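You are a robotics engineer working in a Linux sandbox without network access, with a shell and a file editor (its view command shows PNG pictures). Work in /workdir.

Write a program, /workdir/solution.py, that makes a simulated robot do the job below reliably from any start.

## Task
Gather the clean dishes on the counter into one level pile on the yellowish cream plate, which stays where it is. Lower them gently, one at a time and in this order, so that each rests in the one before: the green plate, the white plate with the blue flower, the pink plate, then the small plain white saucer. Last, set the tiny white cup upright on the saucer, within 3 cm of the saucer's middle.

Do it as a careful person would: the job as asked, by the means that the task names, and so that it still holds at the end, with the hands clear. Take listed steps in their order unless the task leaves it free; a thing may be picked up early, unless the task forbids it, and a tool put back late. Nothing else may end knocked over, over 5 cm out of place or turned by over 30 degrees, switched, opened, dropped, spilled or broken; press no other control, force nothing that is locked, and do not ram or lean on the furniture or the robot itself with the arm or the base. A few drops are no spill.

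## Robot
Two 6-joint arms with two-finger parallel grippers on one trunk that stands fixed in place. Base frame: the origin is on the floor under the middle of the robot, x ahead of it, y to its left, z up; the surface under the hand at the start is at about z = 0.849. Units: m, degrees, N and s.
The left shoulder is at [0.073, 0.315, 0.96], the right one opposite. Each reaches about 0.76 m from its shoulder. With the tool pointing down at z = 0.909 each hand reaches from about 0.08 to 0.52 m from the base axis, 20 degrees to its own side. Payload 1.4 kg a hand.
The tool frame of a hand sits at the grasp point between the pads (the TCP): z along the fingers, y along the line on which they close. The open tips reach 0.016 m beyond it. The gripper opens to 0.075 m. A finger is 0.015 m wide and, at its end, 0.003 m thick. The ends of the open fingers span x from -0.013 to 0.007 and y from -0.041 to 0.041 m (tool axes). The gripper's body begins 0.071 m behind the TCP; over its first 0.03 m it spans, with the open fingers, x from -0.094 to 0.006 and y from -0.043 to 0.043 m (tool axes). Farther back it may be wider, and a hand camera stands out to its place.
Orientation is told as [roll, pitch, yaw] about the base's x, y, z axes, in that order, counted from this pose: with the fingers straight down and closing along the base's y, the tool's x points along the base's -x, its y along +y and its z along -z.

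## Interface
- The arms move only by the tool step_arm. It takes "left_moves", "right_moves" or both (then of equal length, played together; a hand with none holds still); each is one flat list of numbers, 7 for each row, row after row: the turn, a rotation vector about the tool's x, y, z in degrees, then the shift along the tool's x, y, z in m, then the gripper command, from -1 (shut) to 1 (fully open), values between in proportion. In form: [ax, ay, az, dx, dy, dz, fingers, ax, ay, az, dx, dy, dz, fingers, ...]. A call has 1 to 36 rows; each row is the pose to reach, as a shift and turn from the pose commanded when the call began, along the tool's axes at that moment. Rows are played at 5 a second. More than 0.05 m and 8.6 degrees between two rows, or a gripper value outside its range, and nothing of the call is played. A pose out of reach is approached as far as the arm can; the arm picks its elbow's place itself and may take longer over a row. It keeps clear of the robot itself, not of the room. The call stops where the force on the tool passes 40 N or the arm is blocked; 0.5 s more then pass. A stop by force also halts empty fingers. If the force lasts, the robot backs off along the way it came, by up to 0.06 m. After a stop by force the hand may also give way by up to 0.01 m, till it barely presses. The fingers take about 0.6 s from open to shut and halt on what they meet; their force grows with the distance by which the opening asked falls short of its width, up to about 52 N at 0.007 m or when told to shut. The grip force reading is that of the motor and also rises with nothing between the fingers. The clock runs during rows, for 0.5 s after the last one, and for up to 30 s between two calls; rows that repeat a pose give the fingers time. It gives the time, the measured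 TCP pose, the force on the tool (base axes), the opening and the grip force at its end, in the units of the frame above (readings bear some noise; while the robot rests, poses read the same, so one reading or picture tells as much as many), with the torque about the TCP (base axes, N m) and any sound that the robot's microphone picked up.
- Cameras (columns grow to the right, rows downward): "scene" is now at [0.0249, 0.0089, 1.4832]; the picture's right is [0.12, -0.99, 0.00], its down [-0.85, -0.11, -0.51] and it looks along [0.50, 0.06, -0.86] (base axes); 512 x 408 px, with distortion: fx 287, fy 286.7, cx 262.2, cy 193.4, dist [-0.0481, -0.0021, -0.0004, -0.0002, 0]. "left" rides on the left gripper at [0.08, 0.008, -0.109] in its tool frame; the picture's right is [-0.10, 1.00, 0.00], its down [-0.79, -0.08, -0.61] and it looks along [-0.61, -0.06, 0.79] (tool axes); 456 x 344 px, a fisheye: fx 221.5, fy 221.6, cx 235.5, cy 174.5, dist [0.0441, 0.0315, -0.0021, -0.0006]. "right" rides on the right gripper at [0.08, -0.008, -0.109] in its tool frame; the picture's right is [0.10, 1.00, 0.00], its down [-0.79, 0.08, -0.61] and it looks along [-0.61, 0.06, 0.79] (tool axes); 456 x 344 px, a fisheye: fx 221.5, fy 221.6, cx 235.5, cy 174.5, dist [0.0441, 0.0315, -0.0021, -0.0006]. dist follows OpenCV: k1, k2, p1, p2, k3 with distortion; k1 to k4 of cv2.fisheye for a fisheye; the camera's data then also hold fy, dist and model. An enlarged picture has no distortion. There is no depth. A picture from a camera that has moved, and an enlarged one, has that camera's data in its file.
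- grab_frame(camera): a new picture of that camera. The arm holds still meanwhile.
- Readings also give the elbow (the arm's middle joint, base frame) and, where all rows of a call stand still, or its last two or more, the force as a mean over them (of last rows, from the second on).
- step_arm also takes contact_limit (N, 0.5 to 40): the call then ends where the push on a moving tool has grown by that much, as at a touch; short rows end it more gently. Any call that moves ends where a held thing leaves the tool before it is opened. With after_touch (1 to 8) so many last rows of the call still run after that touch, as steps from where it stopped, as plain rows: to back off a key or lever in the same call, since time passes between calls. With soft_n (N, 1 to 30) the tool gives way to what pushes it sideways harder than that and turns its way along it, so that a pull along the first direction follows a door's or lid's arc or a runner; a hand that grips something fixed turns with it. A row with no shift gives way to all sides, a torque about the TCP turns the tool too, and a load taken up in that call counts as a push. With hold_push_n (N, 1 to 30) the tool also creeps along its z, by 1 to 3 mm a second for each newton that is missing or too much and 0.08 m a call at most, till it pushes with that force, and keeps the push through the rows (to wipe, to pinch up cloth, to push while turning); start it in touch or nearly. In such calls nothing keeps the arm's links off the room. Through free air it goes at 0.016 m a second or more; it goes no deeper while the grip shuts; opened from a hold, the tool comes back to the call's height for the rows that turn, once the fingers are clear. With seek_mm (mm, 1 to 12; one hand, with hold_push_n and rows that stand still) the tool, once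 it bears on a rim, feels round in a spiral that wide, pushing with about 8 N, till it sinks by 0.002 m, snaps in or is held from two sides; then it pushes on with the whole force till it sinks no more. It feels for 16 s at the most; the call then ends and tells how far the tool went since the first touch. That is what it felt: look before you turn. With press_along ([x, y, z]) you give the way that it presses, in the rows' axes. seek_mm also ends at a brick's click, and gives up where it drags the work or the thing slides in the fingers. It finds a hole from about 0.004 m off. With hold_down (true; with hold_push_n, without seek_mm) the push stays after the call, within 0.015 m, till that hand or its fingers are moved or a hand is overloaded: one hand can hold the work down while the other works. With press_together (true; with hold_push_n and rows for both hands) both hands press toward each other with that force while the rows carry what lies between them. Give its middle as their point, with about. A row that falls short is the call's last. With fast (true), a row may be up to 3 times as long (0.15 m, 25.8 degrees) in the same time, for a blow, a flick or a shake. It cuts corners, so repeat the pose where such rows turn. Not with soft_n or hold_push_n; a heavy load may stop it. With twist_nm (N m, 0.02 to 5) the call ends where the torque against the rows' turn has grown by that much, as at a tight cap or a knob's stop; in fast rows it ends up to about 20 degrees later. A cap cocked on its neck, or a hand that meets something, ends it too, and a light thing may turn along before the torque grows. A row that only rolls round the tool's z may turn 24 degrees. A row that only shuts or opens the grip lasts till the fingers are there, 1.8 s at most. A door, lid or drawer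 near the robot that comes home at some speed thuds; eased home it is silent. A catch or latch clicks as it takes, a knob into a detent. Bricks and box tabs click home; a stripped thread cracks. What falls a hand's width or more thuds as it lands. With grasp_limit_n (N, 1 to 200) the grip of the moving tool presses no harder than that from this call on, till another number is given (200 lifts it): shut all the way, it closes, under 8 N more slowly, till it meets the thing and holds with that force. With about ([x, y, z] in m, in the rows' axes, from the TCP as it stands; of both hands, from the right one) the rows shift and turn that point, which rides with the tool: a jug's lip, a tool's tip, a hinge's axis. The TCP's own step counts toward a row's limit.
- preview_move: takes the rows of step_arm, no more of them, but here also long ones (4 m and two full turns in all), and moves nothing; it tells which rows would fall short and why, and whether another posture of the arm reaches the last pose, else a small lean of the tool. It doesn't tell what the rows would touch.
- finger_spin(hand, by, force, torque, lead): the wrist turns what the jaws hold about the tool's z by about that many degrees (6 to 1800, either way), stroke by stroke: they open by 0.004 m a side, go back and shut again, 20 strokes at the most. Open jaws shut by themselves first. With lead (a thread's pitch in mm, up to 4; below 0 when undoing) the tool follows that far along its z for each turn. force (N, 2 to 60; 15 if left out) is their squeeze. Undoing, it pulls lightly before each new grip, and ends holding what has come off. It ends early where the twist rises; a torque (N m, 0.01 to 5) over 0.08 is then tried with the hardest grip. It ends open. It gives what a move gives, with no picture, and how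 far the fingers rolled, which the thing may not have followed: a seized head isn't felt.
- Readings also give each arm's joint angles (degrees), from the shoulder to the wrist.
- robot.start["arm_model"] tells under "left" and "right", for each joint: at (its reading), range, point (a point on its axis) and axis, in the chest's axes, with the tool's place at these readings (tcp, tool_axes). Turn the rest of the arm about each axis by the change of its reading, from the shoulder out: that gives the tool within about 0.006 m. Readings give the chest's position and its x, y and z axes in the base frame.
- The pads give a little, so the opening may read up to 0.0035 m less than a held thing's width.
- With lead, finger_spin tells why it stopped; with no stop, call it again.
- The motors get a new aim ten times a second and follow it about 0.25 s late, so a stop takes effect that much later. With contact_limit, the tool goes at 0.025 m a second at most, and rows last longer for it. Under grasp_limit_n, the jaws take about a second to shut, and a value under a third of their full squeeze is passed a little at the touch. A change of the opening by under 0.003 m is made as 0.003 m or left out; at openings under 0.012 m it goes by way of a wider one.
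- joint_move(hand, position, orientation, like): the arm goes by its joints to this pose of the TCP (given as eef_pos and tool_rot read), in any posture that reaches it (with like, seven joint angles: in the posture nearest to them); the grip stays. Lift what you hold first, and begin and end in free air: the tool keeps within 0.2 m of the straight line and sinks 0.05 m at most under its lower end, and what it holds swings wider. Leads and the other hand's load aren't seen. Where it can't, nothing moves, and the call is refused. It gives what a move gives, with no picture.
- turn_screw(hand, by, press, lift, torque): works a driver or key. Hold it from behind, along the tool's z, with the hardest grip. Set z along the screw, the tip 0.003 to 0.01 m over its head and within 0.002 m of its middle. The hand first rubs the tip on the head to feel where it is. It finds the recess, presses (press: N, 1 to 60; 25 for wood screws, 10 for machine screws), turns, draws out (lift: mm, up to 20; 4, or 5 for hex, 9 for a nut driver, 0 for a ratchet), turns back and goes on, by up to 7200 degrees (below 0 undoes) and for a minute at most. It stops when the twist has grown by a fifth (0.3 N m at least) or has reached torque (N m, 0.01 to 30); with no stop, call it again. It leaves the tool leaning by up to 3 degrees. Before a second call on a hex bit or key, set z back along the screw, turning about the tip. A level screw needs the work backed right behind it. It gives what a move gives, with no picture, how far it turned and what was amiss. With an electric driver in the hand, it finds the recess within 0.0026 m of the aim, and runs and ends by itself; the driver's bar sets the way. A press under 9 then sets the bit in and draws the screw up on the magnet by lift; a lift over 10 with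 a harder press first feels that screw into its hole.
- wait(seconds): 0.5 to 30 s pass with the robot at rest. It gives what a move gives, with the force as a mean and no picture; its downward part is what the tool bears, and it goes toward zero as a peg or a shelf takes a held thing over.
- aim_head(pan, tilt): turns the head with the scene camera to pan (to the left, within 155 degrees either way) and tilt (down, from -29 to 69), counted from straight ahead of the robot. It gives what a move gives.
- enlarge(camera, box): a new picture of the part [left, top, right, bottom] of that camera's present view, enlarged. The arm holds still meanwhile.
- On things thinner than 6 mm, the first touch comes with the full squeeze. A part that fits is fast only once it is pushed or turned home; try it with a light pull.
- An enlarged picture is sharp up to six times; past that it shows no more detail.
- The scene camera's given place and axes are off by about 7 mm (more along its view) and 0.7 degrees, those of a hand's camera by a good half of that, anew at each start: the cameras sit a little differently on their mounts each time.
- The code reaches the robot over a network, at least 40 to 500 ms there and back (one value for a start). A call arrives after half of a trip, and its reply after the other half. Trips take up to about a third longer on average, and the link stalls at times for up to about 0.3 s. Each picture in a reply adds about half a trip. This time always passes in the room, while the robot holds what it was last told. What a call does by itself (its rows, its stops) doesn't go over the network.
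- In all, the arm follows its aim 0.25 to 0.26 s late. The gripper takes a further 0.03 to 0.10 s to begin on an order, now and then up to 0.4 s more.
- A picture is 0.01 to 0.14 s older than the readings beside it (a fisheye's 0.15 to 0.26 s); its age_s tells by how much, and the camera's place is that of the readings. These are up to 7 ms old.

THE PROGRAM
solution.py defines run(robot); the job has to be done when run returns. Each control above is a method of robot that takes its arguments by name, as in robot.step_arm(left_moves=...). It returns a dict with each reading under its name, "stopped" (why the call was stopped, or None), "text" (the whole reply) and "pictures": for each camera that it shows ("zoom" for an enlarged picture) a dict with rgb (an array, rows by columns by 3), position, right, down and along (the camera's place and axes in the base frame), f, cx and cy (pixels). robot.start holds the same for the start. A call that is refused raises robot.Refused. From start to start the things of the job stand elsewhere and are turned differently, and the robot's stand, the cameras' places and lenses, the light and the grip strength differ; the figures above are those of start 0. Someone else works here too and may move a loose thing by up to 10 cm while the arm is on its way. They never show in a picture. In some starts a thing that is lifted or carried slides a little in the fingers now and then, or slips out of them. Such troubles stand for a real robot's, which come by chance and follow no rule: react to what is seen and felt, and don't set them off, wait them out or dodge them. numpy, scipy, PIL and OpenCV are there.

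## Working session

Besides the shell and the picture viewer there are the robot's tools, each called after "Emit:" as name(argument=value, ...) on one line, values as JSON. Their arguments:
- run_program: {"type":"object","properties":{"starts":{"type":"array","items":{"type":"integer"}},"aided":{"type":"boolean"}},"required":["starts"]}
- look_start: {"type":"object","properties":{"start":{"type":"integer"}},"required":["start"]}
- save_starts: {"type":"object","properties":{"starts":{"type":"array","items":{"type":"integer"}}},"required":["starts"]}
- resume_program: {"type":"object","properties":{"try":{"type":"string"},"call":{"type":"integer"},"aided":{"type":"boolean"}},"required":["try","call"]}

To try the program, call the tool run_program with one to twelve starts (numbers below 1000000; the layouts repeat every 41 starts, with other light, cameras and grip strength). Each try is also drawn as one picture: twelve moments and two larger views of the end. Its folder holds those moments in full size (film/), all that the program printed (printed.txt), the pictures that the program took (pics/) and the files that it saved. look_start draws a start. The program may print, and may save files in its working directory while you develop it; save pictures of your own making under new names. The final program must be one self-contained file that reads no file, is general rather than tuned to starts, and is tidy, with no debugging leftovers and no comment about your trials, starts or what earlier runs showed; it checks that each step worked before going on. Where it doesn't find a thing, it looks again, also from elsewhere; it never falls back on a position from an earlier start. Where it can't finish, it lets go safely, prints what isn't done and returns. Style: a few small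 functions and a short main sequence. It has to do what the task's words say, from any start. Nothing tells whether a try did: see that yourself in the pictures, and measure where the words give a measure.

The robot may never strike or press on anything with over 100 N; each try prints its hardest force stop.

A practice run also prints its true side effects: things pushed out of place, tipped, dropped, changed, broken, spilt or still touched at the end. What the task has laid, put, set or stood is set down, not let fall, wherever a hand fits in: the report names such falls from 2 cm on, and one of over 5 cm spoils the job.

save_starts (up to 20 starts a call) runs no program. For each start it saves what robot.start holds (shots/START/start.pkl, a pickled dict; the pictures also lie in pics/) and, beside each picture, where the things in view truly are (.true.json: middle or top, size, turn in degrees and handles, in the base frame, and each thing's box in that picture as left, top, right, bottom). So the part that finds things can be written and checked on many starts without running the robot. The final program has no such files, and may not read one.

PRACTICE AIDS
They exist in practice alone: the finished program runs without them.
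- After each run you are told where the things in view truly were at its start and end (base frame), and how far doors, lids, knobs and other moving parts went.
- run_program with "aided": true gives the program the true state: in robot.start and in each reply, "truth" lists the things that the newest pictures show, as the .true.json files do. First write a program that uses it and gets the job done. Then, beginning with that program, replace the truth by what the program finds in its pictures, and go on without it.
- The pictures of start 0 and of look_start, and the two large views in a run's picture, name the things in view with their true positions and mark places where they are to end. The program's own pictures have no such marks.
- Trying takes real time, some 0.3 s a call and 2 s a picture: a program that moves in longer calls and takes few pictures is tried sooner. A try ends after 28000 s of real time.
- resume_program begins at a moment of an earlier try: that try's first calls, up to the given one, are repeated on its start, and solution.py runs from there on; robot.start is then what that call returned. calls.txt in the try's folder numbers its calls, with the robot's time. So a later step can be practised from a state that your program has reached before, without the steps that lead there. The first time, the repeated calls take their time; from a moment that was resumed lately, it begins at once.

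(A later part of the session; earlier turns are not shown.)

```bash
cd /workdir && cat build.sh && wc -l src/*.py && cat src/a_head.py src/b_vision.py
```

```text
#!/bin/bash
cd /workdir
if [ "$1" = final ]; then cat src/[a-e]_*.py > solution.py; else cat src/[a-e]_*.py src/z_debug.py > solution.py; fi
python3 -m py_compile solution.py
   97 src/a_head.py
  237 src/b_vision.py
  131 src/c_arm.py
  141 src/d_plan.py
  162 src/e_main.py
   29 src/x_exp.py
  108 src/z_debug.py
  905 total
"""Pile the dishes on the cream plate, then set the cup on the saucer.

Every dish is pinched by its rim, with one finger under it and one over it. Dishes are
measured by fitting a circle to the rim: in the hand camera to pick them up, and in the
scene camera to lower them onto the pile and to check how they have come to rest.
"""
from dataclasses import dataclass
from itertools import product

import cv2
import numpy as np
from scipy.ndimage import gaussian_filter, map_coordinates, maximum_filter, uniform_filter1d
from scipy.spatial.transform import Rotation

COUNTER = 0.849
UP = np.array([0.0, 0.0, 1.0])
NAMES = ("cream plate", "green plate", "white plate", "pink plate", "saucer", "cup")


@dataclass(frozen=True)
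class Shape:
    radius: float   # of the rim, inside its coloured line
    height: float   # of the rim over the foot
    wall: float     # slope of the wall, degrees
    bite: float     # how far the fingertips go down the wall
    opening: float  # of the fingers on the way in
    pitches: tuple  # of the fingers under the horizontal when picking, best first
    lean: float     # of the dish away from the hand when it is let go, degrees
    seat: float     # height of its rim over the rim below at that moment


PLATE = Shape(0.0970, 0.0225, 23, 0.022, 0.030, (27,), 6, 0.014)
SAUCER = Shape(0.0725, 0.0245, 30, 0.020, 0.030, (33, 29, 25), 5, 0.010)
CUP = Shape(0.0241, 0.0230, 57, 0.014, 0.022, (55, 48, 42, 36, 31, 27, 24, 21), 0, 0.003)


class Trouble(Exception):
    """A step did not work out."""


def unit(v):
    return v / np.linalg.norm(v, axis=-1, keepdims=True)


def flat(v):
    return v * [1, 1, 0]


def heading(degrees):
    return np.array([np.cos(np.radians(degrees)), np.sin(np.radians(degrees)), 0.0])


def bearing(v):
    return np.degrees(np.arctan2(v[1], v[0]))


def swing(a, b):
    """The shortest rotation that takes direction a to direction b."""
    return Rotation.align_vectors([b], [a])[0].as_matrix()


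@dataclass
class Rim:
    """A dish's rim as a circle in space."""
    centre: np.ndarray
    normal: np.ndarray
    radius: float

    def points(self, count=96):
        turn = np.linspace(0, 2 * np.pi, count, endpoint=False)
        circle = np.c_[np.cos(turn), np.sin(turn), 0 * turn]
        return self.centre + self.radius * circle @ swing(UP, self.normal).T

    def plus(self, shift):
        return Rim(self.centre + shift, self.normal, self.radius)

    def nudged(self, step):
        """Shifted by step[:3] and leaned by step[3:] toward x and y."""
        lean = swing(UP, self.normal) @ [step[3], step[4], 0]
        return Rim(self.centre + step[:3], unit(self.normal + lean), self.radius)

    def tilt(self):
        return np.degrees(np.arccos(np.clip(self.normal[2], -1, 1)))


def apart(a, b):
    """The distance between two rims' middles, seen from above."""
    return np.linalg.norm(flat(a.centre - b.centre))


@dataclass
class Dish:
    name: str
    shape: Shape
    rim: Rim
    tint: np.ndarray


# ---------------------------------------------------------------- seeing

class View:
    """A picture with its camera model, corrected by a shift along its axes and a turn."""

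    def __init__(self, picture, mount=np.zeros(3), turn=np.eye(3)):
        self.data = picture
        self.axes = np.array([picture["right"], picture["down"], picture["along"]]) @ turn.T
        self.position = picture["position"] + mount @ self.axes
        self.colour = gaussian_filter(np.log(picture["rgb"] + 10.0), (0.8, 0.8, 0))
        self.size = np.array(self.colour.shape[1::-1])

    def project(self, points):
        d = self.data
        x, y, z = np.moveaxis((points - self.position) @ self.axes.T, -1, 0)
        k = d.get("dist", np.zeros(4))
        if d.get("model") == "fisheye":
            off_axis = np.hypot(x, y) + 1e-9
            angle = np.arctan2(off_axis, z)
            scale = angle * np.polyval([*k[3::-1], 1], angle ** 2) / off_axis
        else:
            scale = np.polyval([k[1], k[0], 1], np.minimum((x * x + y * y) / z ** 2, 3)) / z
        return np.stack([d["f"] * x * scale + d["cx"], d.get("fy", d["f"]) * y * scale + d["cy"]], -1)

    def colour_at(self, pixels):
        where = [pixels[..., 1], pixels[..., 0]]
        return np.stack([map_coordinates(self.colour[..., k], where, order=1, mode="nearest")
                         for k in range(3)], -1)

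    def outline(self, rim):
        """A rim's pixels, their outward normals, and the pixels to a metre there."""
        pixels = self.project(rim.points())
        normals = unit((np.roll(pixels, -1, 0) - np.roll(pixels, 1, 0))[:, ::-1] * [1, -1])
        normals *= np.sign(np.sum((pixels - pixels.mean(0)) * normals))
        return pixels, normals, self.data["f"] / np.linalg.norm(rim.centre - self.position)

    def tint(self, rim):
        """The colour of a dish's wall, as red over green and blue over green in log units."""
        wall = Rim(rim.centre - 0.004 * rim.normal, rim.normal, 0.88 * rim.radius)
        colour = self.colour_at(self.project(wall.points()))
        return np.median(colour[:, [0, 2]] - colour[:, [1]], 0)


def rim_edges(view, pixels, normals, span):
    """Per normal, the offset of the first change of colour from the inside out, or NaN."""
    offsets = np.arange(-span, span, 0.25)
    line = pixels[:, None] + offsets[:, None] * normals[:, None]
    side = 1.5 * normals[:, None, ::-1] * [1, -1]
    colour = sum(view.colour_at(line + k * side) for k in (-1, 0, 1)) / 3
    change = np.pad(np.abs(colour[:, :-8] - colour[:, 8:]).max(-1), ((0, 0), (4, 4)))
    least = np.maximum(0.07, 0.2 * change.max(1))[:, None]
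    peaks = (change == maximum_filter(change, (1, 9))) & (change > least)
    return np.where(peaks.any(1), offsets[peaks.argmax(1)], np.nan)


def consensus(slopes, offsets, tolerance):
    """The smallest linear step that explains the most offsets, and the share that it explains."""
    def solve(rows):
        across = np.swapaxes(slopes[rows], -1, -2)
        return np.linalg.solve(across @ slopes[rows] + 0.3 * np.eye(5), across @ offsets[rows][..., None])[..., 0]

    def misses(steps):
        return np.nan_to_num(np.abs(steps @ slopes.T - offsets) / tolerance, nan=9)

    steps = solve(np.random.default_rng(0).choice(np.flatnonzero(np.isfinite(offsets)), (1000, 5)))
    step = steps[(np.minimum(misses(steps), 1).sum(1) + 0.5 * (steps ** 2).sum(1)).argmin()]
    for _ in range(3):
        step = solve(np.flatnonzero(misses(step) < 1))
    return step, np.mean(misses(step) < 1)


def fit_rim(view, rim, slack):
    """Fit a rim that lies within about slack of the guess; also tells what share of it is seen."""
    spread = np.array([slack, slack, slack, 0.1, 0.1])
    for span in np.geomspace(max(1.5 * slack * view.outline(rim)[2], 6), 3, 5):
        pixels, normals, _ = view.outline(rim)
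        offsets = rim_edges(view, pixels, normals, span)
        if np.isfinite(offsets).mean() < 0.2:
            return rim, 0.0
        slopes = np.stack([np.sum((view.project(rim.nudged(s).points()) - pixels) * normals, 1)
                           for s in np.diag(spread / 100)], 1) * 100
        step, seen = consensus(slopes, offsets, max(1.2, span / 10))
        rim = rim.nudged(step * spread)
        if seen < 0.2:
            break
    return rim, seen


def find_rim(view, guess, reach, tint=None):
    """The best-seen rim (of this tint) within about reach of the guess, or None."""
    slack = min(reach, 0.003 + 0.08 * guess.radius)
    steps = 1.5 * slack * np.arange(-int(reach / slack / 1.5), int(reach / slack / 1.5) + 1)
    across = swing(UP, unit(guess.centre - view.position))
    best, most = None, 0.5
    for shift in sorted(product(steps, steps, [0]), key=np.linalg.norm):
        rim, seen = fit_rim(view, guess.plus(across @ shift), slack)
        likely = (np.linalg.norm(rim.centre - guess.centre) < reach + 0.03 and rim.normal @ guess.normal > 0.85
                  and rim.normal @ unit(view.position - rim.centre) > 0.15)
        if likely and seen > most and (tint is None or np.linalg.norm(view.tint(rim) - tint) < 0.07):
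            best, most = rim, seen
        if most > 0.7:
            break
    return best


def unmoved(then, now, rim):
    """Whether a partly hidden rim is where it was: an eighth of it looks the same in both views."""
    pixels, normals, scale = now.outline(rim)
    line = pixels[:, None] + np.linspace(-0.006, 0.006, 25)[:, None] * scale * normals[:, None]
    profiles = [view.colour_at(line).mean(-1) for view in (then, now)]
    a, b = (unit(profile - profile.mean(1, keepdims=True) + 1e-6) for profile in profiles)
    return uniform_filter1d(np.sum(a * b, 1), len(pixels) // 8, mode="wrap").max() > 0.75


def bright_discs(view, shape):
    """The likeliest places on the counter for a dish of this shape, best first."""
    cell = 0.003
    xs, ys = np.arange(0.15, 1.05, cell), np.arange(-0.9, 0.9, cell)
    grid = np.stack(np.meshgrid(xs, ys, [COUNTER + shape.height], indexing="ij"), -1)[:, :, 0]
    blue = view.colour_at(view.project(grid))[..., 2].astype(np.float32)

    def shifted(offset):
        move = np.float32([[1, 0, -offset[1] / cell], [0, 1, -offset[0] / cell]])
        return cv2.warpAffine(blue, move, blue.shape[::-1], borderMode=cv2.BORDER_REPLICATE)

    ways = [heading(a) for a in range(0, 360, 10)]
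    inner, outer = shape.radius - 0.007, shape.radius + (0.016 if shape is CUP else 0.009)
    contrast = np.tanh([(shifted(inner * w) - shifted(outer * w)) / 0.3 for w in ways]).clip(0)
    score = gaussian_filter(contrast.mean(0) - 0.3 * contrast.std(0), 1)
    score *= (np.abs(grid[..., 0] - 0.62) < 0.33) & (np.abs(grid[..., 1]) < 0.76)
    peaks = np.argwhere((score == maximum_filter(score, 21)) & (score > 0.2))
    return [Rim(grid[i, j], UP, shape.radius) for i, j in peaks[np.argsort(-score[tuple(peaks.T)])][:8]]


FINGER_OUTLINE = np.array([[0.006, 0.050, -0.023], [0.0055, 0.0455, -0.0105], [0.0055, 0.040, 0.016],
                           [0.005, 0.0375, 0.015], [-0.0047, 0.0375, 0.0153], [-0.017, 0.0375, 0.002]])


def mount_error(shots):
    """How far a hand camera sits off its nominal place, from (view, pose) shots of open fingers."""
    pieces = zip(FINGER_OUTLINE, FINGER_OUTLINE[1:], (4, 8, 1, 3, 7))
    edge = np.concatenate([np.linspace(*piece, endpoint=False) for piece in pieces] + [FINGER_OUTLINE[-1:]])

    def contrast(shifts, view, pose):
        edges = pose.tcp + np.stack([edge, edge * [1, -1, 1]]) @ pose.axes.T
        normals = unit(np.diff(view.project(edges), axis=1)[..., ::-1] * [1, -1])
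        pixels = view.project((edges[:, 1:] + edges[:, :-1]) / 2 - (shifts @ view.axes)[:, None, None])
        change = np.linalg.norm(view.colour_at(pixels + normals) - view.colour_at(pixels - normals), axis=-1)
        return np.sqrt(change.clip(0, 1)).mean((1, 2))

    best = np.zeros(3)
    for steps in (np.linspace(-0.012, 0.012, 25), np.linspace(-0.0015, 0.0015, 11)):
        shifts = best + np.array(list(product(steps, repeat=3)))
        best = shifts[sum(contrast(shifts, *shot) for shot in shots).argmax()]
    return best


class Camera:
    def __init__(self, robot, name):
        self.robot, self.name = robot, name
        self.mount, self.turn, self.view = np.zeros(3), np.eye(3), None

    def look(self):
        self.view = View(self.robot.grab_frame(camera=self.name)["pictures"][self.name], self.mount, self.turn)
        return self.view

    def close_up(self, rim, margin):
        """A view of the rim and its surroundings, enlarged if they are small in the last picture."""
        pixels = self.view.project(Rim(rim.centre, rim.normal, rim.radius + margin).points())
        low, high = np.maximum(pixels.min(0), 0), np.minimum(pixels.max(0), self.view.size - 1)
        if max(high - low) > 200 or min(high - low) < 8:
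            return self.view
        reply = self.robot.enlarge(camera=self.name, box=[int(v) for v in (*low, *high)])
        return View(reply["pictures"]["zoom"], self.mount, self.turn)

    def find(self, guess, reach, tint=None):
        return find_rim(self.close_up(guess, reach + 0.012), guess, reach, tint)


class Scene(Camera):
    """The camera on the head."""

    def __init__(self, robot):
        super().__init__(robot, "scene")
        self.ahead = self.aim = tuple(robot.start["head pan, tilt"])

    def glances(self):
        """Fresh views: ahead first, then with the head turned to either side."""
        pan, tilt = self.ahead
        for aim in (self.ahead, (pan + 20, 52), (pan - 20, 52)):
            if aim != self.aim:
                self.aim = aim
                self.robot.aim_head(pan=aim[0], tilt=aim[1])
                self.robot.wait(seconds=0.5)
            yield self.look()

    def survey(self):
        """All dishes in the order of the pile, told apart by size and colour."""
        found = {PLATE: [], SAUCER: [], CUP: []}
        wanted = {PLATE: 4, SAUCER: 1, CUP: 1}
        for view in self.glances():
            for shape, dishes in found.items():
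                for guess in bright_discs(view, shape):
                    others = [dish.rim for dish in sum(found.values(), [])]
                    if len(dishes) < wanted[shape] and all(apart(guess, rim) > rim.radius for rim in others):
                        rim = self.find(guess, 0.012)
                        if rim and rim.tilt() < 10:
                            dishes.append(Dish("", shape, rim, view.tint(rim)))
            if sum(map(len, found.values())) == len(NAMES):
                green, *pale, pink = sorted(found[PLATE], key=lambda plate: plate.tint[0])
                cream, white = sorted(pale, key=lambda plate: plate.tint[1])
                return self.calibrated([cream, green, white, pink, *found[SAUCER], *found[CUP]])
        raise Trouble("not all dishes are in sight")

    def calibrated(self, dishes):
        """Name the dishes and correct the camera so that they lie level on the counter."""
        self.turn = swing(unit(sum(dish.rim.normal for dish in dishes[:5])), UP)
        eye, along = self.view.position, self.view.axes[2]
        centres = [eye + self.turn @ (dish.rim.centre - eye) for dish in dishes]
        sink = np.median([COUNTER + dish.shape.height - centre[2] for dish, centre in zip(dishes, centres)])
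        self.mount = sink / along[2] * UP
        for dish, name, centre in zip(dishes, NAMES, centres):
            dish.name, dish.rim = name, Rim(centre + sink / along[2] * along, UP, dish.shape.radius)
        return dishes

    def locate(self, dish):
        """Find a dish anew, where it was or anywhere else; tells whether it is to be seen."""
        for view in self.glances():
            rim = self.find(dish.rim, 0.04, dish.tint)
            for guess in [] if rim else bright_discs(view, dish.shape):
                rim = rim or self.find(guess, 0.02, dish.tint)
            if rim:
                dish.rim = rim
                return True
        return False
```

```bash
cd /workdir && cat src/c_arm.py src/d_plan.py
```

```text
# ---------------------------------------------------------------- moving

SIDES = {"left": 1, "right": -1}
TOOL_DOWN = np.diag([-1.0, 1.0, -1.0])
JOINT_RANGE = np.array([[-148, 173], [-88, 118], [2, 175], [-88, 88], [2, 178], [-118, 118]])
UPPER_ARM, FOREARM, FOREARM_KINK, WRIST = 0.264, 0.2522, 13.76, 0.0738
WRIST_TO_TCP = np.array([0.044, 0.0, 0.1664])
FINGERTIP, WIDE_OPEN = 0.016, 0.075


@dataclass
class Pose:
    tcp: np.ndarray
    axes: np.ndarray

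    def plus(self, shift):
        return Pose(self.tcp + shift, self.axes)

    def toward(self, other, share):
        turn = Rotation.from_matrix(other.axes @ self.axes.T).as_rotvec()
        return Pose(self.tcp + share * (other.tcp - self.tcp),
                    Rotation.from_rotvec(share * turn).as_matrix() @ self.axes)


def tool_axes(way, pitch, side):
    """Fingers toward a heading, pitched down; the camera left (1), below (0) or right (-1)."""
    return Rotation.from_euler("ZYZ", [way, 90 + pitch, 90 * side], degrees=True).as_matrix()


def shoulder(hand):
    return np.array([0.06, 0.3 * SIDES[hand], 0.96])


def solve_arm(hand, pose):
    """The joint angles for a pose and the places of elbow and wrist, or None if out of reach."""
    wrist = pose.tcp - pose.axes @ WRIST_TO_TCP - shoulder(hand)
    out = unit(flat(wrist))
    lean, bend, roll = Rotation.from_matrix(np.array([out, np.cross(UP, out), UP]) @ pose.axes).as_euler("YXZ")
    reach, rise = wrist @ out - 0.02 - WRIST * np.sin(lean), wrist[2] - WRIST * np.cos(lean)
    cosine = (reach ** 2 + rise ** 2 - UPPER_ARM ** 2 - FOREARM ** 2) / (2 * UPPER_ARM * FOREARM)
    if abs(cosine) > 1:
        return None
    fold = np.arccos(cosine)
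    lift = np.arctan2(reach, rise) - np.arctan2(FOREARM * np.sin(fold), UPPER_ARM + FOREARM * cosine)
    links = np.array([(0.02 + UPPER_ARM * np.sin(lift)) * out + UPPER_ARM * np.cos(lift) * UP,
                      (0.02 + reach) * out + rise * UP, wrist]) + shoulder(hand)
    lift, fold, lean, bend, roll = np.degrees([lift, fold, lean, bend, roll])
    mirror, elbow = -SIDES[hand], fold + FOREARM_KINK
    angles = [mirror * bearing(out), lift, elbow, lean - lift - elbow, 90 + mirror * bend, mirror * roll]
    return np.array(angles), links


class Arm:
    def __init__(self, robot, hand):
        self.robot, self.hand = robot, hand
        self.camera, self.opening, self.side = Camera(robot, hand), WIDE_OPEN, 0
        self.read(robot.start)

    def read(self, reply):
        turn = Rotation.from_euler("xyz", reply[self.hand + "_tool_rot"], degrees=True)
        self.pose = Pose(np.array(reply[self.hand + "_eef_pos"]), turn.as_matrix() @ TOOL_DOWN)
        self.width = reply[self.hand + "_grip_width"]

    def command(self, control, **arguments):
        try:
            reply = control(**arguments)
        except self.robot.Refused as refusal:
            raise Trouble(refusal)
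        self.read(reply)
        if reply["stopped"]:
            raise Trouble(reply["stopped"])

    def holds(self):
        return self.opening == 0 and self.width > 0.001

    def follow(self, steps):
        """Play (pose, opening) steps, each taken as a difference from the pose that is read."""
        rows = []
        for pose, self.opening in steps:
            turn = Rotation.from_matrix(self.pose.axes.T @ pose.axes).as_rotvec(degrees=True)
            rows += [*turn, *self.pose.axes.T @ (pose.tcp - self.pose.tcp), 2 * self.opening / WIDE_OPEN - 1]
        self.command(self.robot.step_arm, **{self.hand + "_moves": [float(v) for v in rows]})

    def move(self, goal, stride=0.02):
        turn = np.degrees(Rotation.from_matrix(self.pose.axes.T @ goal.axes).magnitude())
        count = int(min(max(np.linalg.norm(goal.tcp - self.pose.tcp) / stride, turn / 5) + 1, 35))
        self.follow([(self.pose.toward(goal, min(k / count, 1)), self.opening) for k in range(1, count + 2)])

    def settle(self, goal, stride=0.02, tries=3):
        """Move, then make up for what the soft joints lag behind."""
        self.move(goal, stride)
        for _ in range(tries - 1):
            if np.linalg.norm(goal.tcp - self.pose.tcp) > 0.0015:
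                self.move(goal, stride)

    def fingers(self, opening):
        self.follow([(self.pose, opening)] * 4)

    def jump(self, goal):
        """Go through free air by the joints."""
        angles = np.insert(solve_arm(self.hand, goal)[0], 2, 0)
        turn = Rotation.from_matrix(goal.axes @ TOOL_DOWN).as_euler("xyz", degrees=True)
        self.command(self.robot.joint_move, hand=self.hand, position=goal.tcp.tolist(),
                     orientation=turn.tolist(), like=angles.tolist())

    def draw_in(self, way, side, height=0.12):
        """Fold up over the counter's front, facing this way."""
        self.side = side
        self.jump(Pose(shoulder(self.hand) + 0.32 * heading(way) + height * UP, tool_axes(way, 5, side)))

    def reach_out(self, goal, side):
        """Come down to a pose from above."""
        self.draw_in(bearing(goal.tcp - shoulder(self.hand)), side)
        self.jump(goal.plus(0.06 * UP))
        self.move(goal)

    def park(self):
        """Rise and fold away to the side, out of the scene camera's sight."""
        if self.pose.tcp[2] < COUNTER + 0.12:
            self.move(self.pose.plus((COUNTER + 0.14 - self.pose.tcp[2]) * UP))
        if self.side:
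            self.draw_in(bearing(self.pose.tcp - shoulder(self.hand)), self.side)
        self.draw_in(50 * SIDES[self.hand], 0, 0.07)

    def wake(self):
        """Leave the start pose and calibrate the hand camera on the open fingers."""
        first = View(self.robot.start["pictures"][self.hand]), self.pose
        self.park()
        self.camera.mount = mount_error([first, (self.camera.look(), self.pose)])


# ---------------------------------------------------------------- planning

@dataclass
class Pinch:
    """How a hand takes a rim: the fingers' heading and pitch, and the camera's side."""
    way: float
    pitch: float
    side: int

    def frame(self, rim):
        """Unit vectors inward, along the fingers and toward the upper finger, and the tool's axes."""
        level = swing(UP, rim.normal)
        axes = level @ tool_axes(self.way, self.pitch, self.side)
        return level @ heading(self.way), axes[:, 2], self.side * axes[:, 1], axes

    def wall_point(self, rim, shape):
        """Where the lower fingertip meets the dish's underside."""
        inward, wall = self.frame(rim)[0], np.radians(shape.wall)
        return (rim.centre + (shape.bite * np.cos(wall) - rim.radius - 0.002) * inward
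                - (shape.bite * np.sin(wall) + 0.003) * rim.normal)

    def around(self, rim, shape):
        """The open fingers astride the rim, the lower one just clear of what the dish stands on."""
        _, along, upper, axes = self.frame(rim)
        wall = self.wall_point(rim, shape)
        room = shape.height + (wall - rim.centre) @ rim.normal - 0.0065
        gap = np.clip(room / (upper @ rim.normal), 0.002, shape.opening / 2 - 0.003)
        return Pose(wall + (shape.opening / 2 - gap) * upper - FINGERTIP * along, axes)

    def before(self, rim, shape):
        """From here the fingers glide onto the rim."""
        inward, along, _, _ = self.frame(rim)
        glide = along if shape is CUP else unit(inward - 0.12 * rim.normal)
        return self.around(rim, shape).plus(-(shape.bite + 0.022) * glide)

    def lookout(self, rim, shape):
        """From here the hand camera sees the whole dish."""
        return self.around(rim, shape).plus(0.055 * UP - (0.035 + 0.35 * rim.radius) * heading(self.way))

    def holding(self, rim, shape):
        """The shut fingers on the rim, the dish's wall lying along them."""
        held = Pinch(self.way, shape.wall, self.side)
        _, along, upper, axes = held.frame(rim)
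        return Pose(held.wall_point(rim, shape) + 0.0015 * upper - FINGERTIP * along, axes)


def seat(shape, below, way):
    """Where a dish's rim is when the fingers let go of it over the rim below."""
    normal = unit(UP + np.tan(np.radians(shape.lean)) * heading(way))
    return Rim(below.centre + shape.seat * UP, normal, shape.radius)


# The lower fingertip's way out from under a rim: back and up in mm, added pitch, opening in mm.
SLIP_OUT = [(0, -4, 0, 12), (0, -4, 0, 12), (2, -6, 6, 17), (4, -6, 12, 23), (6, -6, 18, 29), (8, -5, 24, 35),
            (11, -5, 29, 40), (16, -4, 29, 40), (21, -2, 29, 40), (26, 0, 29, 40), (32, 4, 29, 40), (42, 12, 29, 40)]


def slip_out(pose):
    """Steps that steepen the lower finger, so that the dish slides off it and is not dragged along."""
    ahead, side = unit(flat(pose.axes[:, 2])), np.sign(pose.axes[2, 1])
    tip = pose.tcp + pose.axes @ [0, -side * 0.0015, FINGERTIP]
    steps = []
    for back, up, pitch, opening in SLIP_OUT:
        axes = Rotation.from_rotvec(pitch * np.cross(UP, ahead), degrees=True).as_matrix() @ pose.axes
        place = tip + (up * UP - back * ahead) / 1000 + axes @ [0, side * opening / 2000, -FINGERTIP]
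        steps.append((Pose(place, axes), opening / 1000))
    return steps


# Points on the half-open hand's outside, from sections (z, least x, greatest x, half width) in the tool frame.
HAND = np.array([(x, y, z) for z, x0, x1, half in [
    (0.016, -0.005, 0.006, 0.018), (-0.02, -0.035, 0.006, 0.028), (-0.055, -0.07, 0.006, 0.044),
    (-0.075, -0.094, 0.006, 0.048), (-0.1, -0.094, 0.006, 0.045), (-0.14, -0.08, -0.01, 0.033),
    (-0.18, -0.09, 0.0, 0.045), (-0.11, 0.03, 0.1, 0.022)] for x in np.linspace(x0, x1, 4) for y in (-half, half)])


def ease(hand, poses, obstacles=()):
    """From 1 (ample) down to below 0: the room in the joints and to other dishes in these poses."""
    worst = 1.0
    for pose in poses:
        solved = solve_arm(hand, pose)
        if solved is None:
            return -9.0
        angles = solved[0]
        room = min(*(angles - JOINT_RANGE[:, 0]), *(JOINT_RANGE[:, 1] - angles), 0.7 * (angles[2] - FOREARM_KINK))
        worst = min(worst, (room - 3) / 12)
        points = pose.tcp + HAND @ pose.axes.T
        for rim in obstacles:
            beside = np.linalg.norm(flat(points - rim.centre), axis=1) - rim.radius
            over = (points - rim.centre) @ rim.normal + np.clip(-0.4 * beside, 0, 0.02)
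            worst = min(worst, (np.maximum(beside, 1.5 * over).min() - 0.008) / 0.025)
    return worst


def strain(hand, pose):
    """A cost for a wrist bent sideways and an arm stretched out."""
    return abs(solve_arm(hand, pose)[0][4] - 90) / 300 + 0.6 * max(np.linalg.norm(pose.tcp - shoulder(hand)), 0.4)


def hidden(hand, pose, rim, eye):
    """The share of a rim that the arm hides from the eye."""
    elbow, wrist, last = solve_arm(hand, pose)[1]
    balls = np.r_[np.linspace(elbow, wrist, 6), np.linspace(last, pose.tcp - 0.07 * pose.axes[:, 2], 4)] - eye
    sights = unit(rim.points(24) - eye)
    return np.mean(np.linalg.norm(np.cross(sights[:, None], balls), axis=-1).min(1) < 0.055)


def takes(hand, side, dish, obstacles):
    """The pinches that can pick a dish up, as (merit, pinch, pose)."""
    for way, pitch in product(range(-120, 121, 5), dish.shape.pitches):
        pinch = Pinch(way, pitch, side)
        grip, lookout = pinch.around(dish.rim, dish.shape), pinch.lookout(dish.rim, dish.shape)
        poses = [grip, pinch.before(dish.rim, dish.shape), lookout, lookout.plus(0.06 * UP), grip.plus(0.06 * UP)]
        room = ease(hand, poses, obstacles)
        if room > 0 and dish.rim.normal @ heading(way) > -0.06:
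            yield room - strain(hand, grip) - 0.025 * (dish.shape.pitches[0] - pitch), pinch, grip


def puts(hand, side, shape, below, obstacles, eye):
    """The pinches that can put a dish down on the rim below, as (merit, pinch, pose)."""
    for way in range(-120, 121, 5):
        pinch, goal = Pinch(way, shape.wall, side), seat(shape, below, way)
        grip = pinch.holding(goal, shape)
        free = grip.plus(-0.04 * grip.axes[:, 2]) if shape is CUP else slip_out(grip)[-1][0]
        room = ease(hand, [grip, grip.plus(0.05 * UP), free, free.plus(0.07 * UP)], obstacles)
        if room > 0:
            yield room - strain(hand, grip) - (shape is not CUP) * hidden(hand, grip, goal, eye), pinch, grip


def plan(dish, below, others, eye):
    """The hand and its pinches at the dish and at the pile that leave the most room."""
    options = [(a + b - abs(take.way - put.way) / 600, hand, take, put, start, end)
               for hand, side in product(SIDES, (1, -1))
               for (a, take, start), (b, put, end) in product(takes(hand, side, dish, others + [below]),
                                                              puts(hand, side, dish.shape, below, others, eye))]
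    for _, hand, take, put, start, end in sorted(options, key=lambda option: -option[0]):
        if ease(hand, [start.toward(end, share).plus(0.04 * UP) for share in np.linspace(0, 1, 7)]) > 0.1:
            return hand, take, put
    raise Trouble("no hand reaches it")
```

```bash
cd /workdir && cat src/e_main.py src/z_debug.py
```

```text
# ---------------------------------------------------------------- the job

def sight(arm, guess, reach):
    """A rim as the hand camera sees it now."""
    arm.camera.look()
    rim = arm.camera.find(guess, reach)
    if rim is None:
        raise Trouble("a dish is not where it was")
    return rim


def pick(arm, dish, take):
    """Pinch a dish; returns its rim as this arm has measured it."""
    shape = dish.shape
    arm.opening = shape.opening
    arm.reach_out(take.lookout(dish.rim, shape), take.side)
    rim = sight(arm, dish.rim, 0.035)
    arm.settle(take.before(rim, shape), 0.01)
    rim = rim.plus((sight(arm, rim, 0.005).centre - rim.centre) / 2)
    arm.settle(take.before(rim, shape), 0.01)
    arm.settle(take.around(rim, shape), 0.006, 2)
    arm.fingers(0)
    if not arm.holds():
        raise Trouble("the fingers missed it")
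    return rim


def carry(arm, goal):
    """Take what the hand holds to a pose, at that pose's height."""
    arm.settle(arm.pose.plus(max(goal.tcp[2] - arm.pose.tcp[2], 0.02) * UP), 0.008, 2)
    arm.settle(goal)
    if not arm.holds():
        raise Trouble("it has slipped out")


def bring(arm, held, goal):
    """Move a held rim to the goal; returns where it has got to."""
    start, turn = arm.pose, swing(held.normal, goal.normal)
    arm.settle(Pose(goal.centre + turn @ (start.tcp - held.centre), turn @ start.axes), 0.005, 2)
    turn = arm.pose.axes @ start.axes.T
    return Rim(arm.pose.tcp + turn @ (held.centre - start.tcp), turn @ held.normal, held.radius)


def lower_dish(arm, scene, dish, goal):
    """Lower a plate or the saucer into the pile under the scene camera's eye, and let go."""
    for height, reach in ((0.022, 0.04), (0.007, 0.02), (0, 0.02)):
        held = scene.find(dish.rim, reach, dish.tint)
        if held is None:
            raise Trouble("it is not seen in the hand")
        dish.rim = bring(arm, held, goal.plus(height * UP))
    arm.follow(slip_out(arm.pose))


def lower_cup(arm, held, saucer):
    """Lower the cup onto the saucer under the hand camera's eye, and let go."""
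    for height, reach in ((0.018, 0.035), (0, 0.01)):
        held, saucer = sight(arm, held, 0.015), sight(arm, saucer, reach)
        goal = Rim(saucer.centre + (CUP.seat + height) * saucer.normal, saucer.normal, CUP.radius)
        held = bring(arm, held, goal)
    arm.fingers(0.02)
    arm.move(arm.pose.plus(-0.04 * arm.pose.axes[:, 2]), 0.005)


def back_off(arm, origin):
    """Set what the hand may hold back where it came from, and draw the fingers clear."""
    if arm.holds():
        carry(arm, origin.plus(0.05 * UP))
        arm.settle(origin, 0.005, 2)
    arm.fingers(0.02)
    arm.move(arm.pose.plus(0.04 * unit(0.3 * UP - flat(arm.pose.axes[:, 2]))), 0.005)


def transfer(arms, scene, dish, below, others):
    """Pick a dish up and put it down in the one below."""
    shape, lay = dish.shape, dish.rim
    hand, take, put = plan(dish, below, others, scene.view.position)
    arm, goal, origin = arms[hand], seat(shape, below, put.way), None
    pile = scene.close_up(below, 0.02)
    try:
        arm_error = (pick(arm, dish, take).centre - lay.centre)[2] * UP
        origin, dish.rim = arm.pose, goal.plus(0.03 * UP)
        carry(arm, put.holding(dish.rim, shape).plus(arm_error))
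        if shape is CUP:
            lower_cup(arm, dish.rim.plus(arm_error), below.plus(arm_error))
        elif unmoved(pile, scene.close_up(below, 0.02), below):
            lower_dish(arm, scene, dish, goal)
        else:
            raise Trouble("the pile is not where it was")
        dish.rim = Rim(below.centre + 0.005 * UP, UP, shape.radius)
    except Trouble:
        dish.rim = lay
        back_off(arm, origin or arm.pose)
        raise
    finally:
        arm.park()


def slide(arms, dish, shift):
    """Shift a dish in the pile with the fingertips laid on its floor."""
    def touch(rim, hand, side):
        axes = tool_axes(bearing(rim.centre - shoulder(hand)), 60, side)
        return Pose(rim.centre - 0.019 * UP - FINGERTIP * axes[:, 2], axes)

    hand, side = max(product(SIDES, (1, -1)), key=lambda option: ease(
        option[0], [touch(dish.rim, *option).plus(height * UP) for height in (0, 0.12)]))
    arm = arms[hand]
    try:
        arm.opening = 0
        arm.reach_out(touch(dish.rim, hand, side).plus(0.06 * UP), side)
        floor = touch(sight(arm, dish.rim, 0.035), hand, side)
        arm.settle(floor.plus(0.008 * UP), 0.01)
        arm.move(floor.plus(-0.007 * UP), 0.004)
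        for _ in range(2):
            arm.move(arm.pose.plus(flat(floor.tcp + shift - arm.pose.tcp)), 0.004)
    finally:
        arm.park()


def shortfall(scene, dish, below):
    """Look for both dishes; returns the shift that would centre the one in the other."""
    if not scene.locate(dish):
        raise Trouble("it is not to be seen")
    covers = dish.shape is PLATE and dish.rim.centre[2] > below.rim.centre[2] + 0.0025
    if not (covers and apart(dish.rim, below.rim) < 0.035) and scene.locate(below):
        return flat(below.rim.centre - dish.rim.centre)
    if covers and apart(dish.rim, below.rim) < 0.13:
        # The plate below is hidden. A plate that lies off its middle leans toward it.
        return 0.2 * flat(dish.rim.normal)
    raise Trouble(f"the {below.name} is not to be seen")


def stack(arms, scene, dish, below, rest):
    """Work on one dish until it is seen to rest in the middle of the one below."""
    for attempt in range(8):
        try:
            others = [other.rim for other in rest if scene.locate(other)]
            shift = shortfall(scene, dish, below)
            if np.linalg.norm(shift) < 0.010 + 0.0015 * attempt and dish.rim.tilt() < 10:
                return
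            if np.linalg.norm(shift) < 0.04 and dish.shape is not CUP:
                slide(arms, dish, shift)
            else:
                transfer(arms, scene, dish, below.rim, others)
        except Trouble as trouble:
            print(f"The {dish.name}: {trouble}")
    raise Trouble(f"the {dish.name} does not rest in the {below.name}")


def run(robot):
    arms, scene = {hand: Arm(robot, hand) for hand in SIDES}, Scene(robot)
    piled = 1
    try:
        for arm in arms.values():
            arm.wake()
        dishes = scene.survey()
        while piled < len(dishes):
            stack(arms, scene, dishes[piled], dishes[piled - 1], dishes[piled + 1:])
            piled += 1
        print("Done: the dishes are piled and the cup stands on the saucer.")
    except Trouble as trouble:
        print(f"Not piled: {', '.join(NAMES[piled:])} ({trouble}).")


# ======== DEBUG
import pickle, traceback, time
np.set_printoptions(precision=4, suppress=True, linewidth=200)
LOG = []
NOTES = []
_print = print
def print(*a, **k):
    t = ' '.join(str(x) for x in a)
    if t.startswith(('The ', 'Not ', 'Done', '   STOPPED', 'slide', 'draw_closer')): NOTES.append(t.strip()[:150])
    _print(*a, **k)
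STATE = {'truth': None, 'n': 0, 't': 0}
def _tell(near, rad=0.07):
    T = [t for t in (STATE['truth'] or []) if 'size' in t and np.hypot(*(np.array(t['centre'][:2]) - near[:2])) < rad]
    return ' | '.join('%s %.0f %.0f %.0f t%d' % (t['name'][:3], *(np.array(t['centre']) * 1000), t['tilt']) for t in sorted(T, key=lambda t: -t['centre'][2]))
class Spy:
    def __init__(s, robot): s.r = robot; s.start = robot.start; s.Refused = robot.Refused
    def __getattr__(s, name):
        def call(**kw):
            r = getattr(s.r, name)(**kw); STATE['n'] += 1
            if r.get('pictures'): STATE['truth'] = r.get('truth')
            STATE['t'] = r.get('time', STATE['t'])
            if r.get('stopped'): print('   STOPPED', r['stopped'], '[call %d]' % STATE['n'])
            extra = [l for l in r['text'].split('\n') if not l.startswith(('time', 'left', 'right', 'chest', 'head', 'taken')) and 'times;' not in l]
            if extra: print('   TEXT', extra)
            return r
        return call
_fit = fit_rim
def fit_rim(view, rim, slack):
    out, seen = _fit(view, rim, slack)
    if 'fits' in STATE: STATE['fits'].append((out, seen))
    else: _log(view, rim, out, seen, (slack,), 'fit', '')
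    return out, seen
def _log(view, rim, out, seen, args, kind, more):
    LOG.append(dict(pic=view.data, pos=view.position, axes=view.axes, guess=(rim.centre, rim.normal, rim.radius), seen=seen, args=args, kind=kind, truth=STATE['truth'], step=STATE.get('step')))
    cam = 'S' if view.position[2] > 1.3 else 'H'
    if out is None:
        print('   #%d %s r%.0f %s NONE near %s best %.2f %s  T: %s' % (len(LOG) - 1, kind, rim.radius * 1000, cam, (rim.centre * 1000).round(), seen, more, _tell(rim.centre, 0.12))); return
    LOG[-1]['out'] = (out.centre, out.normal, out.radius)
    print('   #%d %s r%.0f %s at %s n %s d %s seen %.2f %s  T: %s' % (len(LOG) - 1, kind, rim.radius * 1000, cam, (out.centre * 1000).round(1), np.degrees(out.normal[:2]).round(1), ((out.centre - rim.centre) * 1000).round(1), seen, more, _tell(out.centre)))
_find = find_rim
def find_rim(view, guess, reach, tint=None):
    STATE['fits'] = []
    out = _find(view, guess, reach, tint)
    fits = STATE.pop('fits')
    top = max(fits, key=lambda f: f[1])
    seen = top[1] if out is None else [s for r, s in fits if r is out][0]
    more = 'x%d' % len(fits) + ('' if tint is None else ' dt %.3f' % np.linalg.norm(view.tint(out or top[0]) - tint))
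    _log(view, guess, out, seen, (reach, tint), 'find', more)
    return out
_po = unmoved
def unmoved(then, now, rim):
    pixels, normals, scale = now.outline(rim)
    line = pixels[:, None] + np.linspace(-0.006, 0.006, 25)[:, None] * scale * normals[:, None]
    a, b = (unit(p - p.mean(1, keepdims=True) + 1e-6) for p in [view.colour_at(line).mean(-1) for view in (then, now)])
    _log(now, rim, rim, uniform_filter1d(np.sum(a * b, 1), len(pixels) // 8, mode="wrap").max(), (), 'peep', ''); return _po(then, now, rim)
def _wrap(name):
    f = globals().get(name)
    if f is None: return
    def g(*a, **k):
        STATE['step'] = name
        print('%s %s  [call %d, t %.0f]' % (name, ' '.join(x.name for x in a if isinstance(x, Dish)), STATE['n'], STATE['t']))
        r = f(*a, **k)
        if name == 'plan': print('   ', r)
        if name == 'shortfall': print('    SHIFT', (r * 1000).round(1))
        return r
    globals()[name] = g
for _n in ('plan', 'pick', 'carry', 'lower_dish', 'lower_cup', 'back_off', 'slide', 'shortfall', 'stack', 'set_aside'): _wrap(_n)
_settle = Arm.settle
def _s(self, goal, *a, **k):
    _settle(self, goal, *a, **k)
    print('      %s at %s err %s pitch %.1f w %.4f' % (self.hand, (self.pose.tcp * 1000).round(1), ((self.pose.tcp - goal.tcp) * 1000).round(1), -np.degrees(np.arcsin(self.pose.axes[2, 2])), self.width))
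Arm.settle = _s
_follow = Arm.follow
def _f(self, steps):
    grip = steps[-1][1] != self.opening
    if PEEK and grip: _peek(self, 'before fingers')
    _follow(self, steps)
    if grip: print('      fingers %.3f -> %.4f at %s [call %d]' % (self.opening, self.width, (self.pose.tcp * 1000).round(1), STATE['n']))
    if PEEK and grip: _peek(self, 'after fingers')
Arm.follow = _f
def _peek(arm, tag):
    v = View(arm.robot.grab_frame(camera=arm.hand)['pictures'][arm.hand], arm.camera.mount)
    LOG.append(dict(pic=v.data, pos=v.position, axes=v.axes, step=tag, truth=STATE['truth']))
    print('   #%d peek %s T: %s' % (len(LOG) - 1, tag, _tell(arm.pose.tcp, 0.14)))
_cs = mount_error
def mount_error(shots):
    r = _cs(shots); print('mount', (r * 1000).round(1), [(_cs([s]) * 1000).round(1) for s in shots]); return r
_cal = Scene.calibrated
def _c(self, dishes):
    r = _cal(self, dishes); print('scene mount', (self.mount * 1000).round(1), 'turn', Rotation.from_matrix(self.turn).as_rotvec(degrees=True).round(2), 'tints', [d.tint.round(2).tolist() for d in r]); return r
Scene.calibrated = _c
_run = run
def run(robot):
    global PEEK
    PEEK = 'truth' in robot.start
    try: _run(Spy(robot))
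    except Exception: traceback.print_exc(file=__import__('sys').stdout)
    finally:
        print('\n' + ' ' * 3000)
        print('SUMMARY', ' || '.join(NOTES))
        done = {}
        for e in LOG:
            p = e['pic']
            if id(p) not in done: done[id(p)] = (p, dict({k: v for k, v in p.items() if k != 'rgb'}, png=cv2.imencode('.png', p['rgb'])[1]))
            e['pic'] = done[id(p)][1]
        pickle.dump(LOG, open('log.pkl', 'wb'))
```

```bash
cd /workdir && ls runs | tail -20 && grep -v '^ *$' runs/010_start8/printed.txt | cut -c1-230 | sed -n '1,400p' | grep -n "pink" | head -20; grep -v '^ *$' runs/010_start8/printed.txt | wc -l
```

```text
005_start0
006_start0
007_start0
008_start0
009_start0
009_start2
009_start3
009_start5
010_start0
010_start10
010_start11
010_start12
010_start13
010_start14
010_start15
010_start16
010_start4
010_start6
010_start7
010_start8
90:stack pink plate white plate  [call 126, t 94]
93:shortfall pink plate white plate  [call 130, t 94]
97:plan pink plate  [call 134, t 94]
99:pick pink plate  [call 135, t 94]
112:lower_dish pink plate  [call 157, t 125]
124:shortfall pink plate white plate  [call 176, t 142]
127:slide pink plate  [call 178, t 142]
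132:shortfall pink plate white plate  [call 194, t 161]
157:The pink plate: the white plate is not to be seen
160:shortfall pink plate white plate  [call 228, t 179]
167:plan pink plate  [call 235, t 179]
169:pick pink plate  [call 236, t 179]
189:The pink plate: stopped in row 6 (right hand): the arm was blocked (hand on something outside); the commanded pose is now the measured one
192:shortfall pink plate white plate  [call 266, t 227]
218:The pink plate: it is not to be seen
223:shortfall pink plate white plate  [call 297, t 242]
249:The pink plate: it is not to be seen
254:shortfall pink plate white plate  [call 328, t 258]
281:The pink plate: it is not to be seen
286:shortfall pink plate white plate  [call 360, t 273]
316
```

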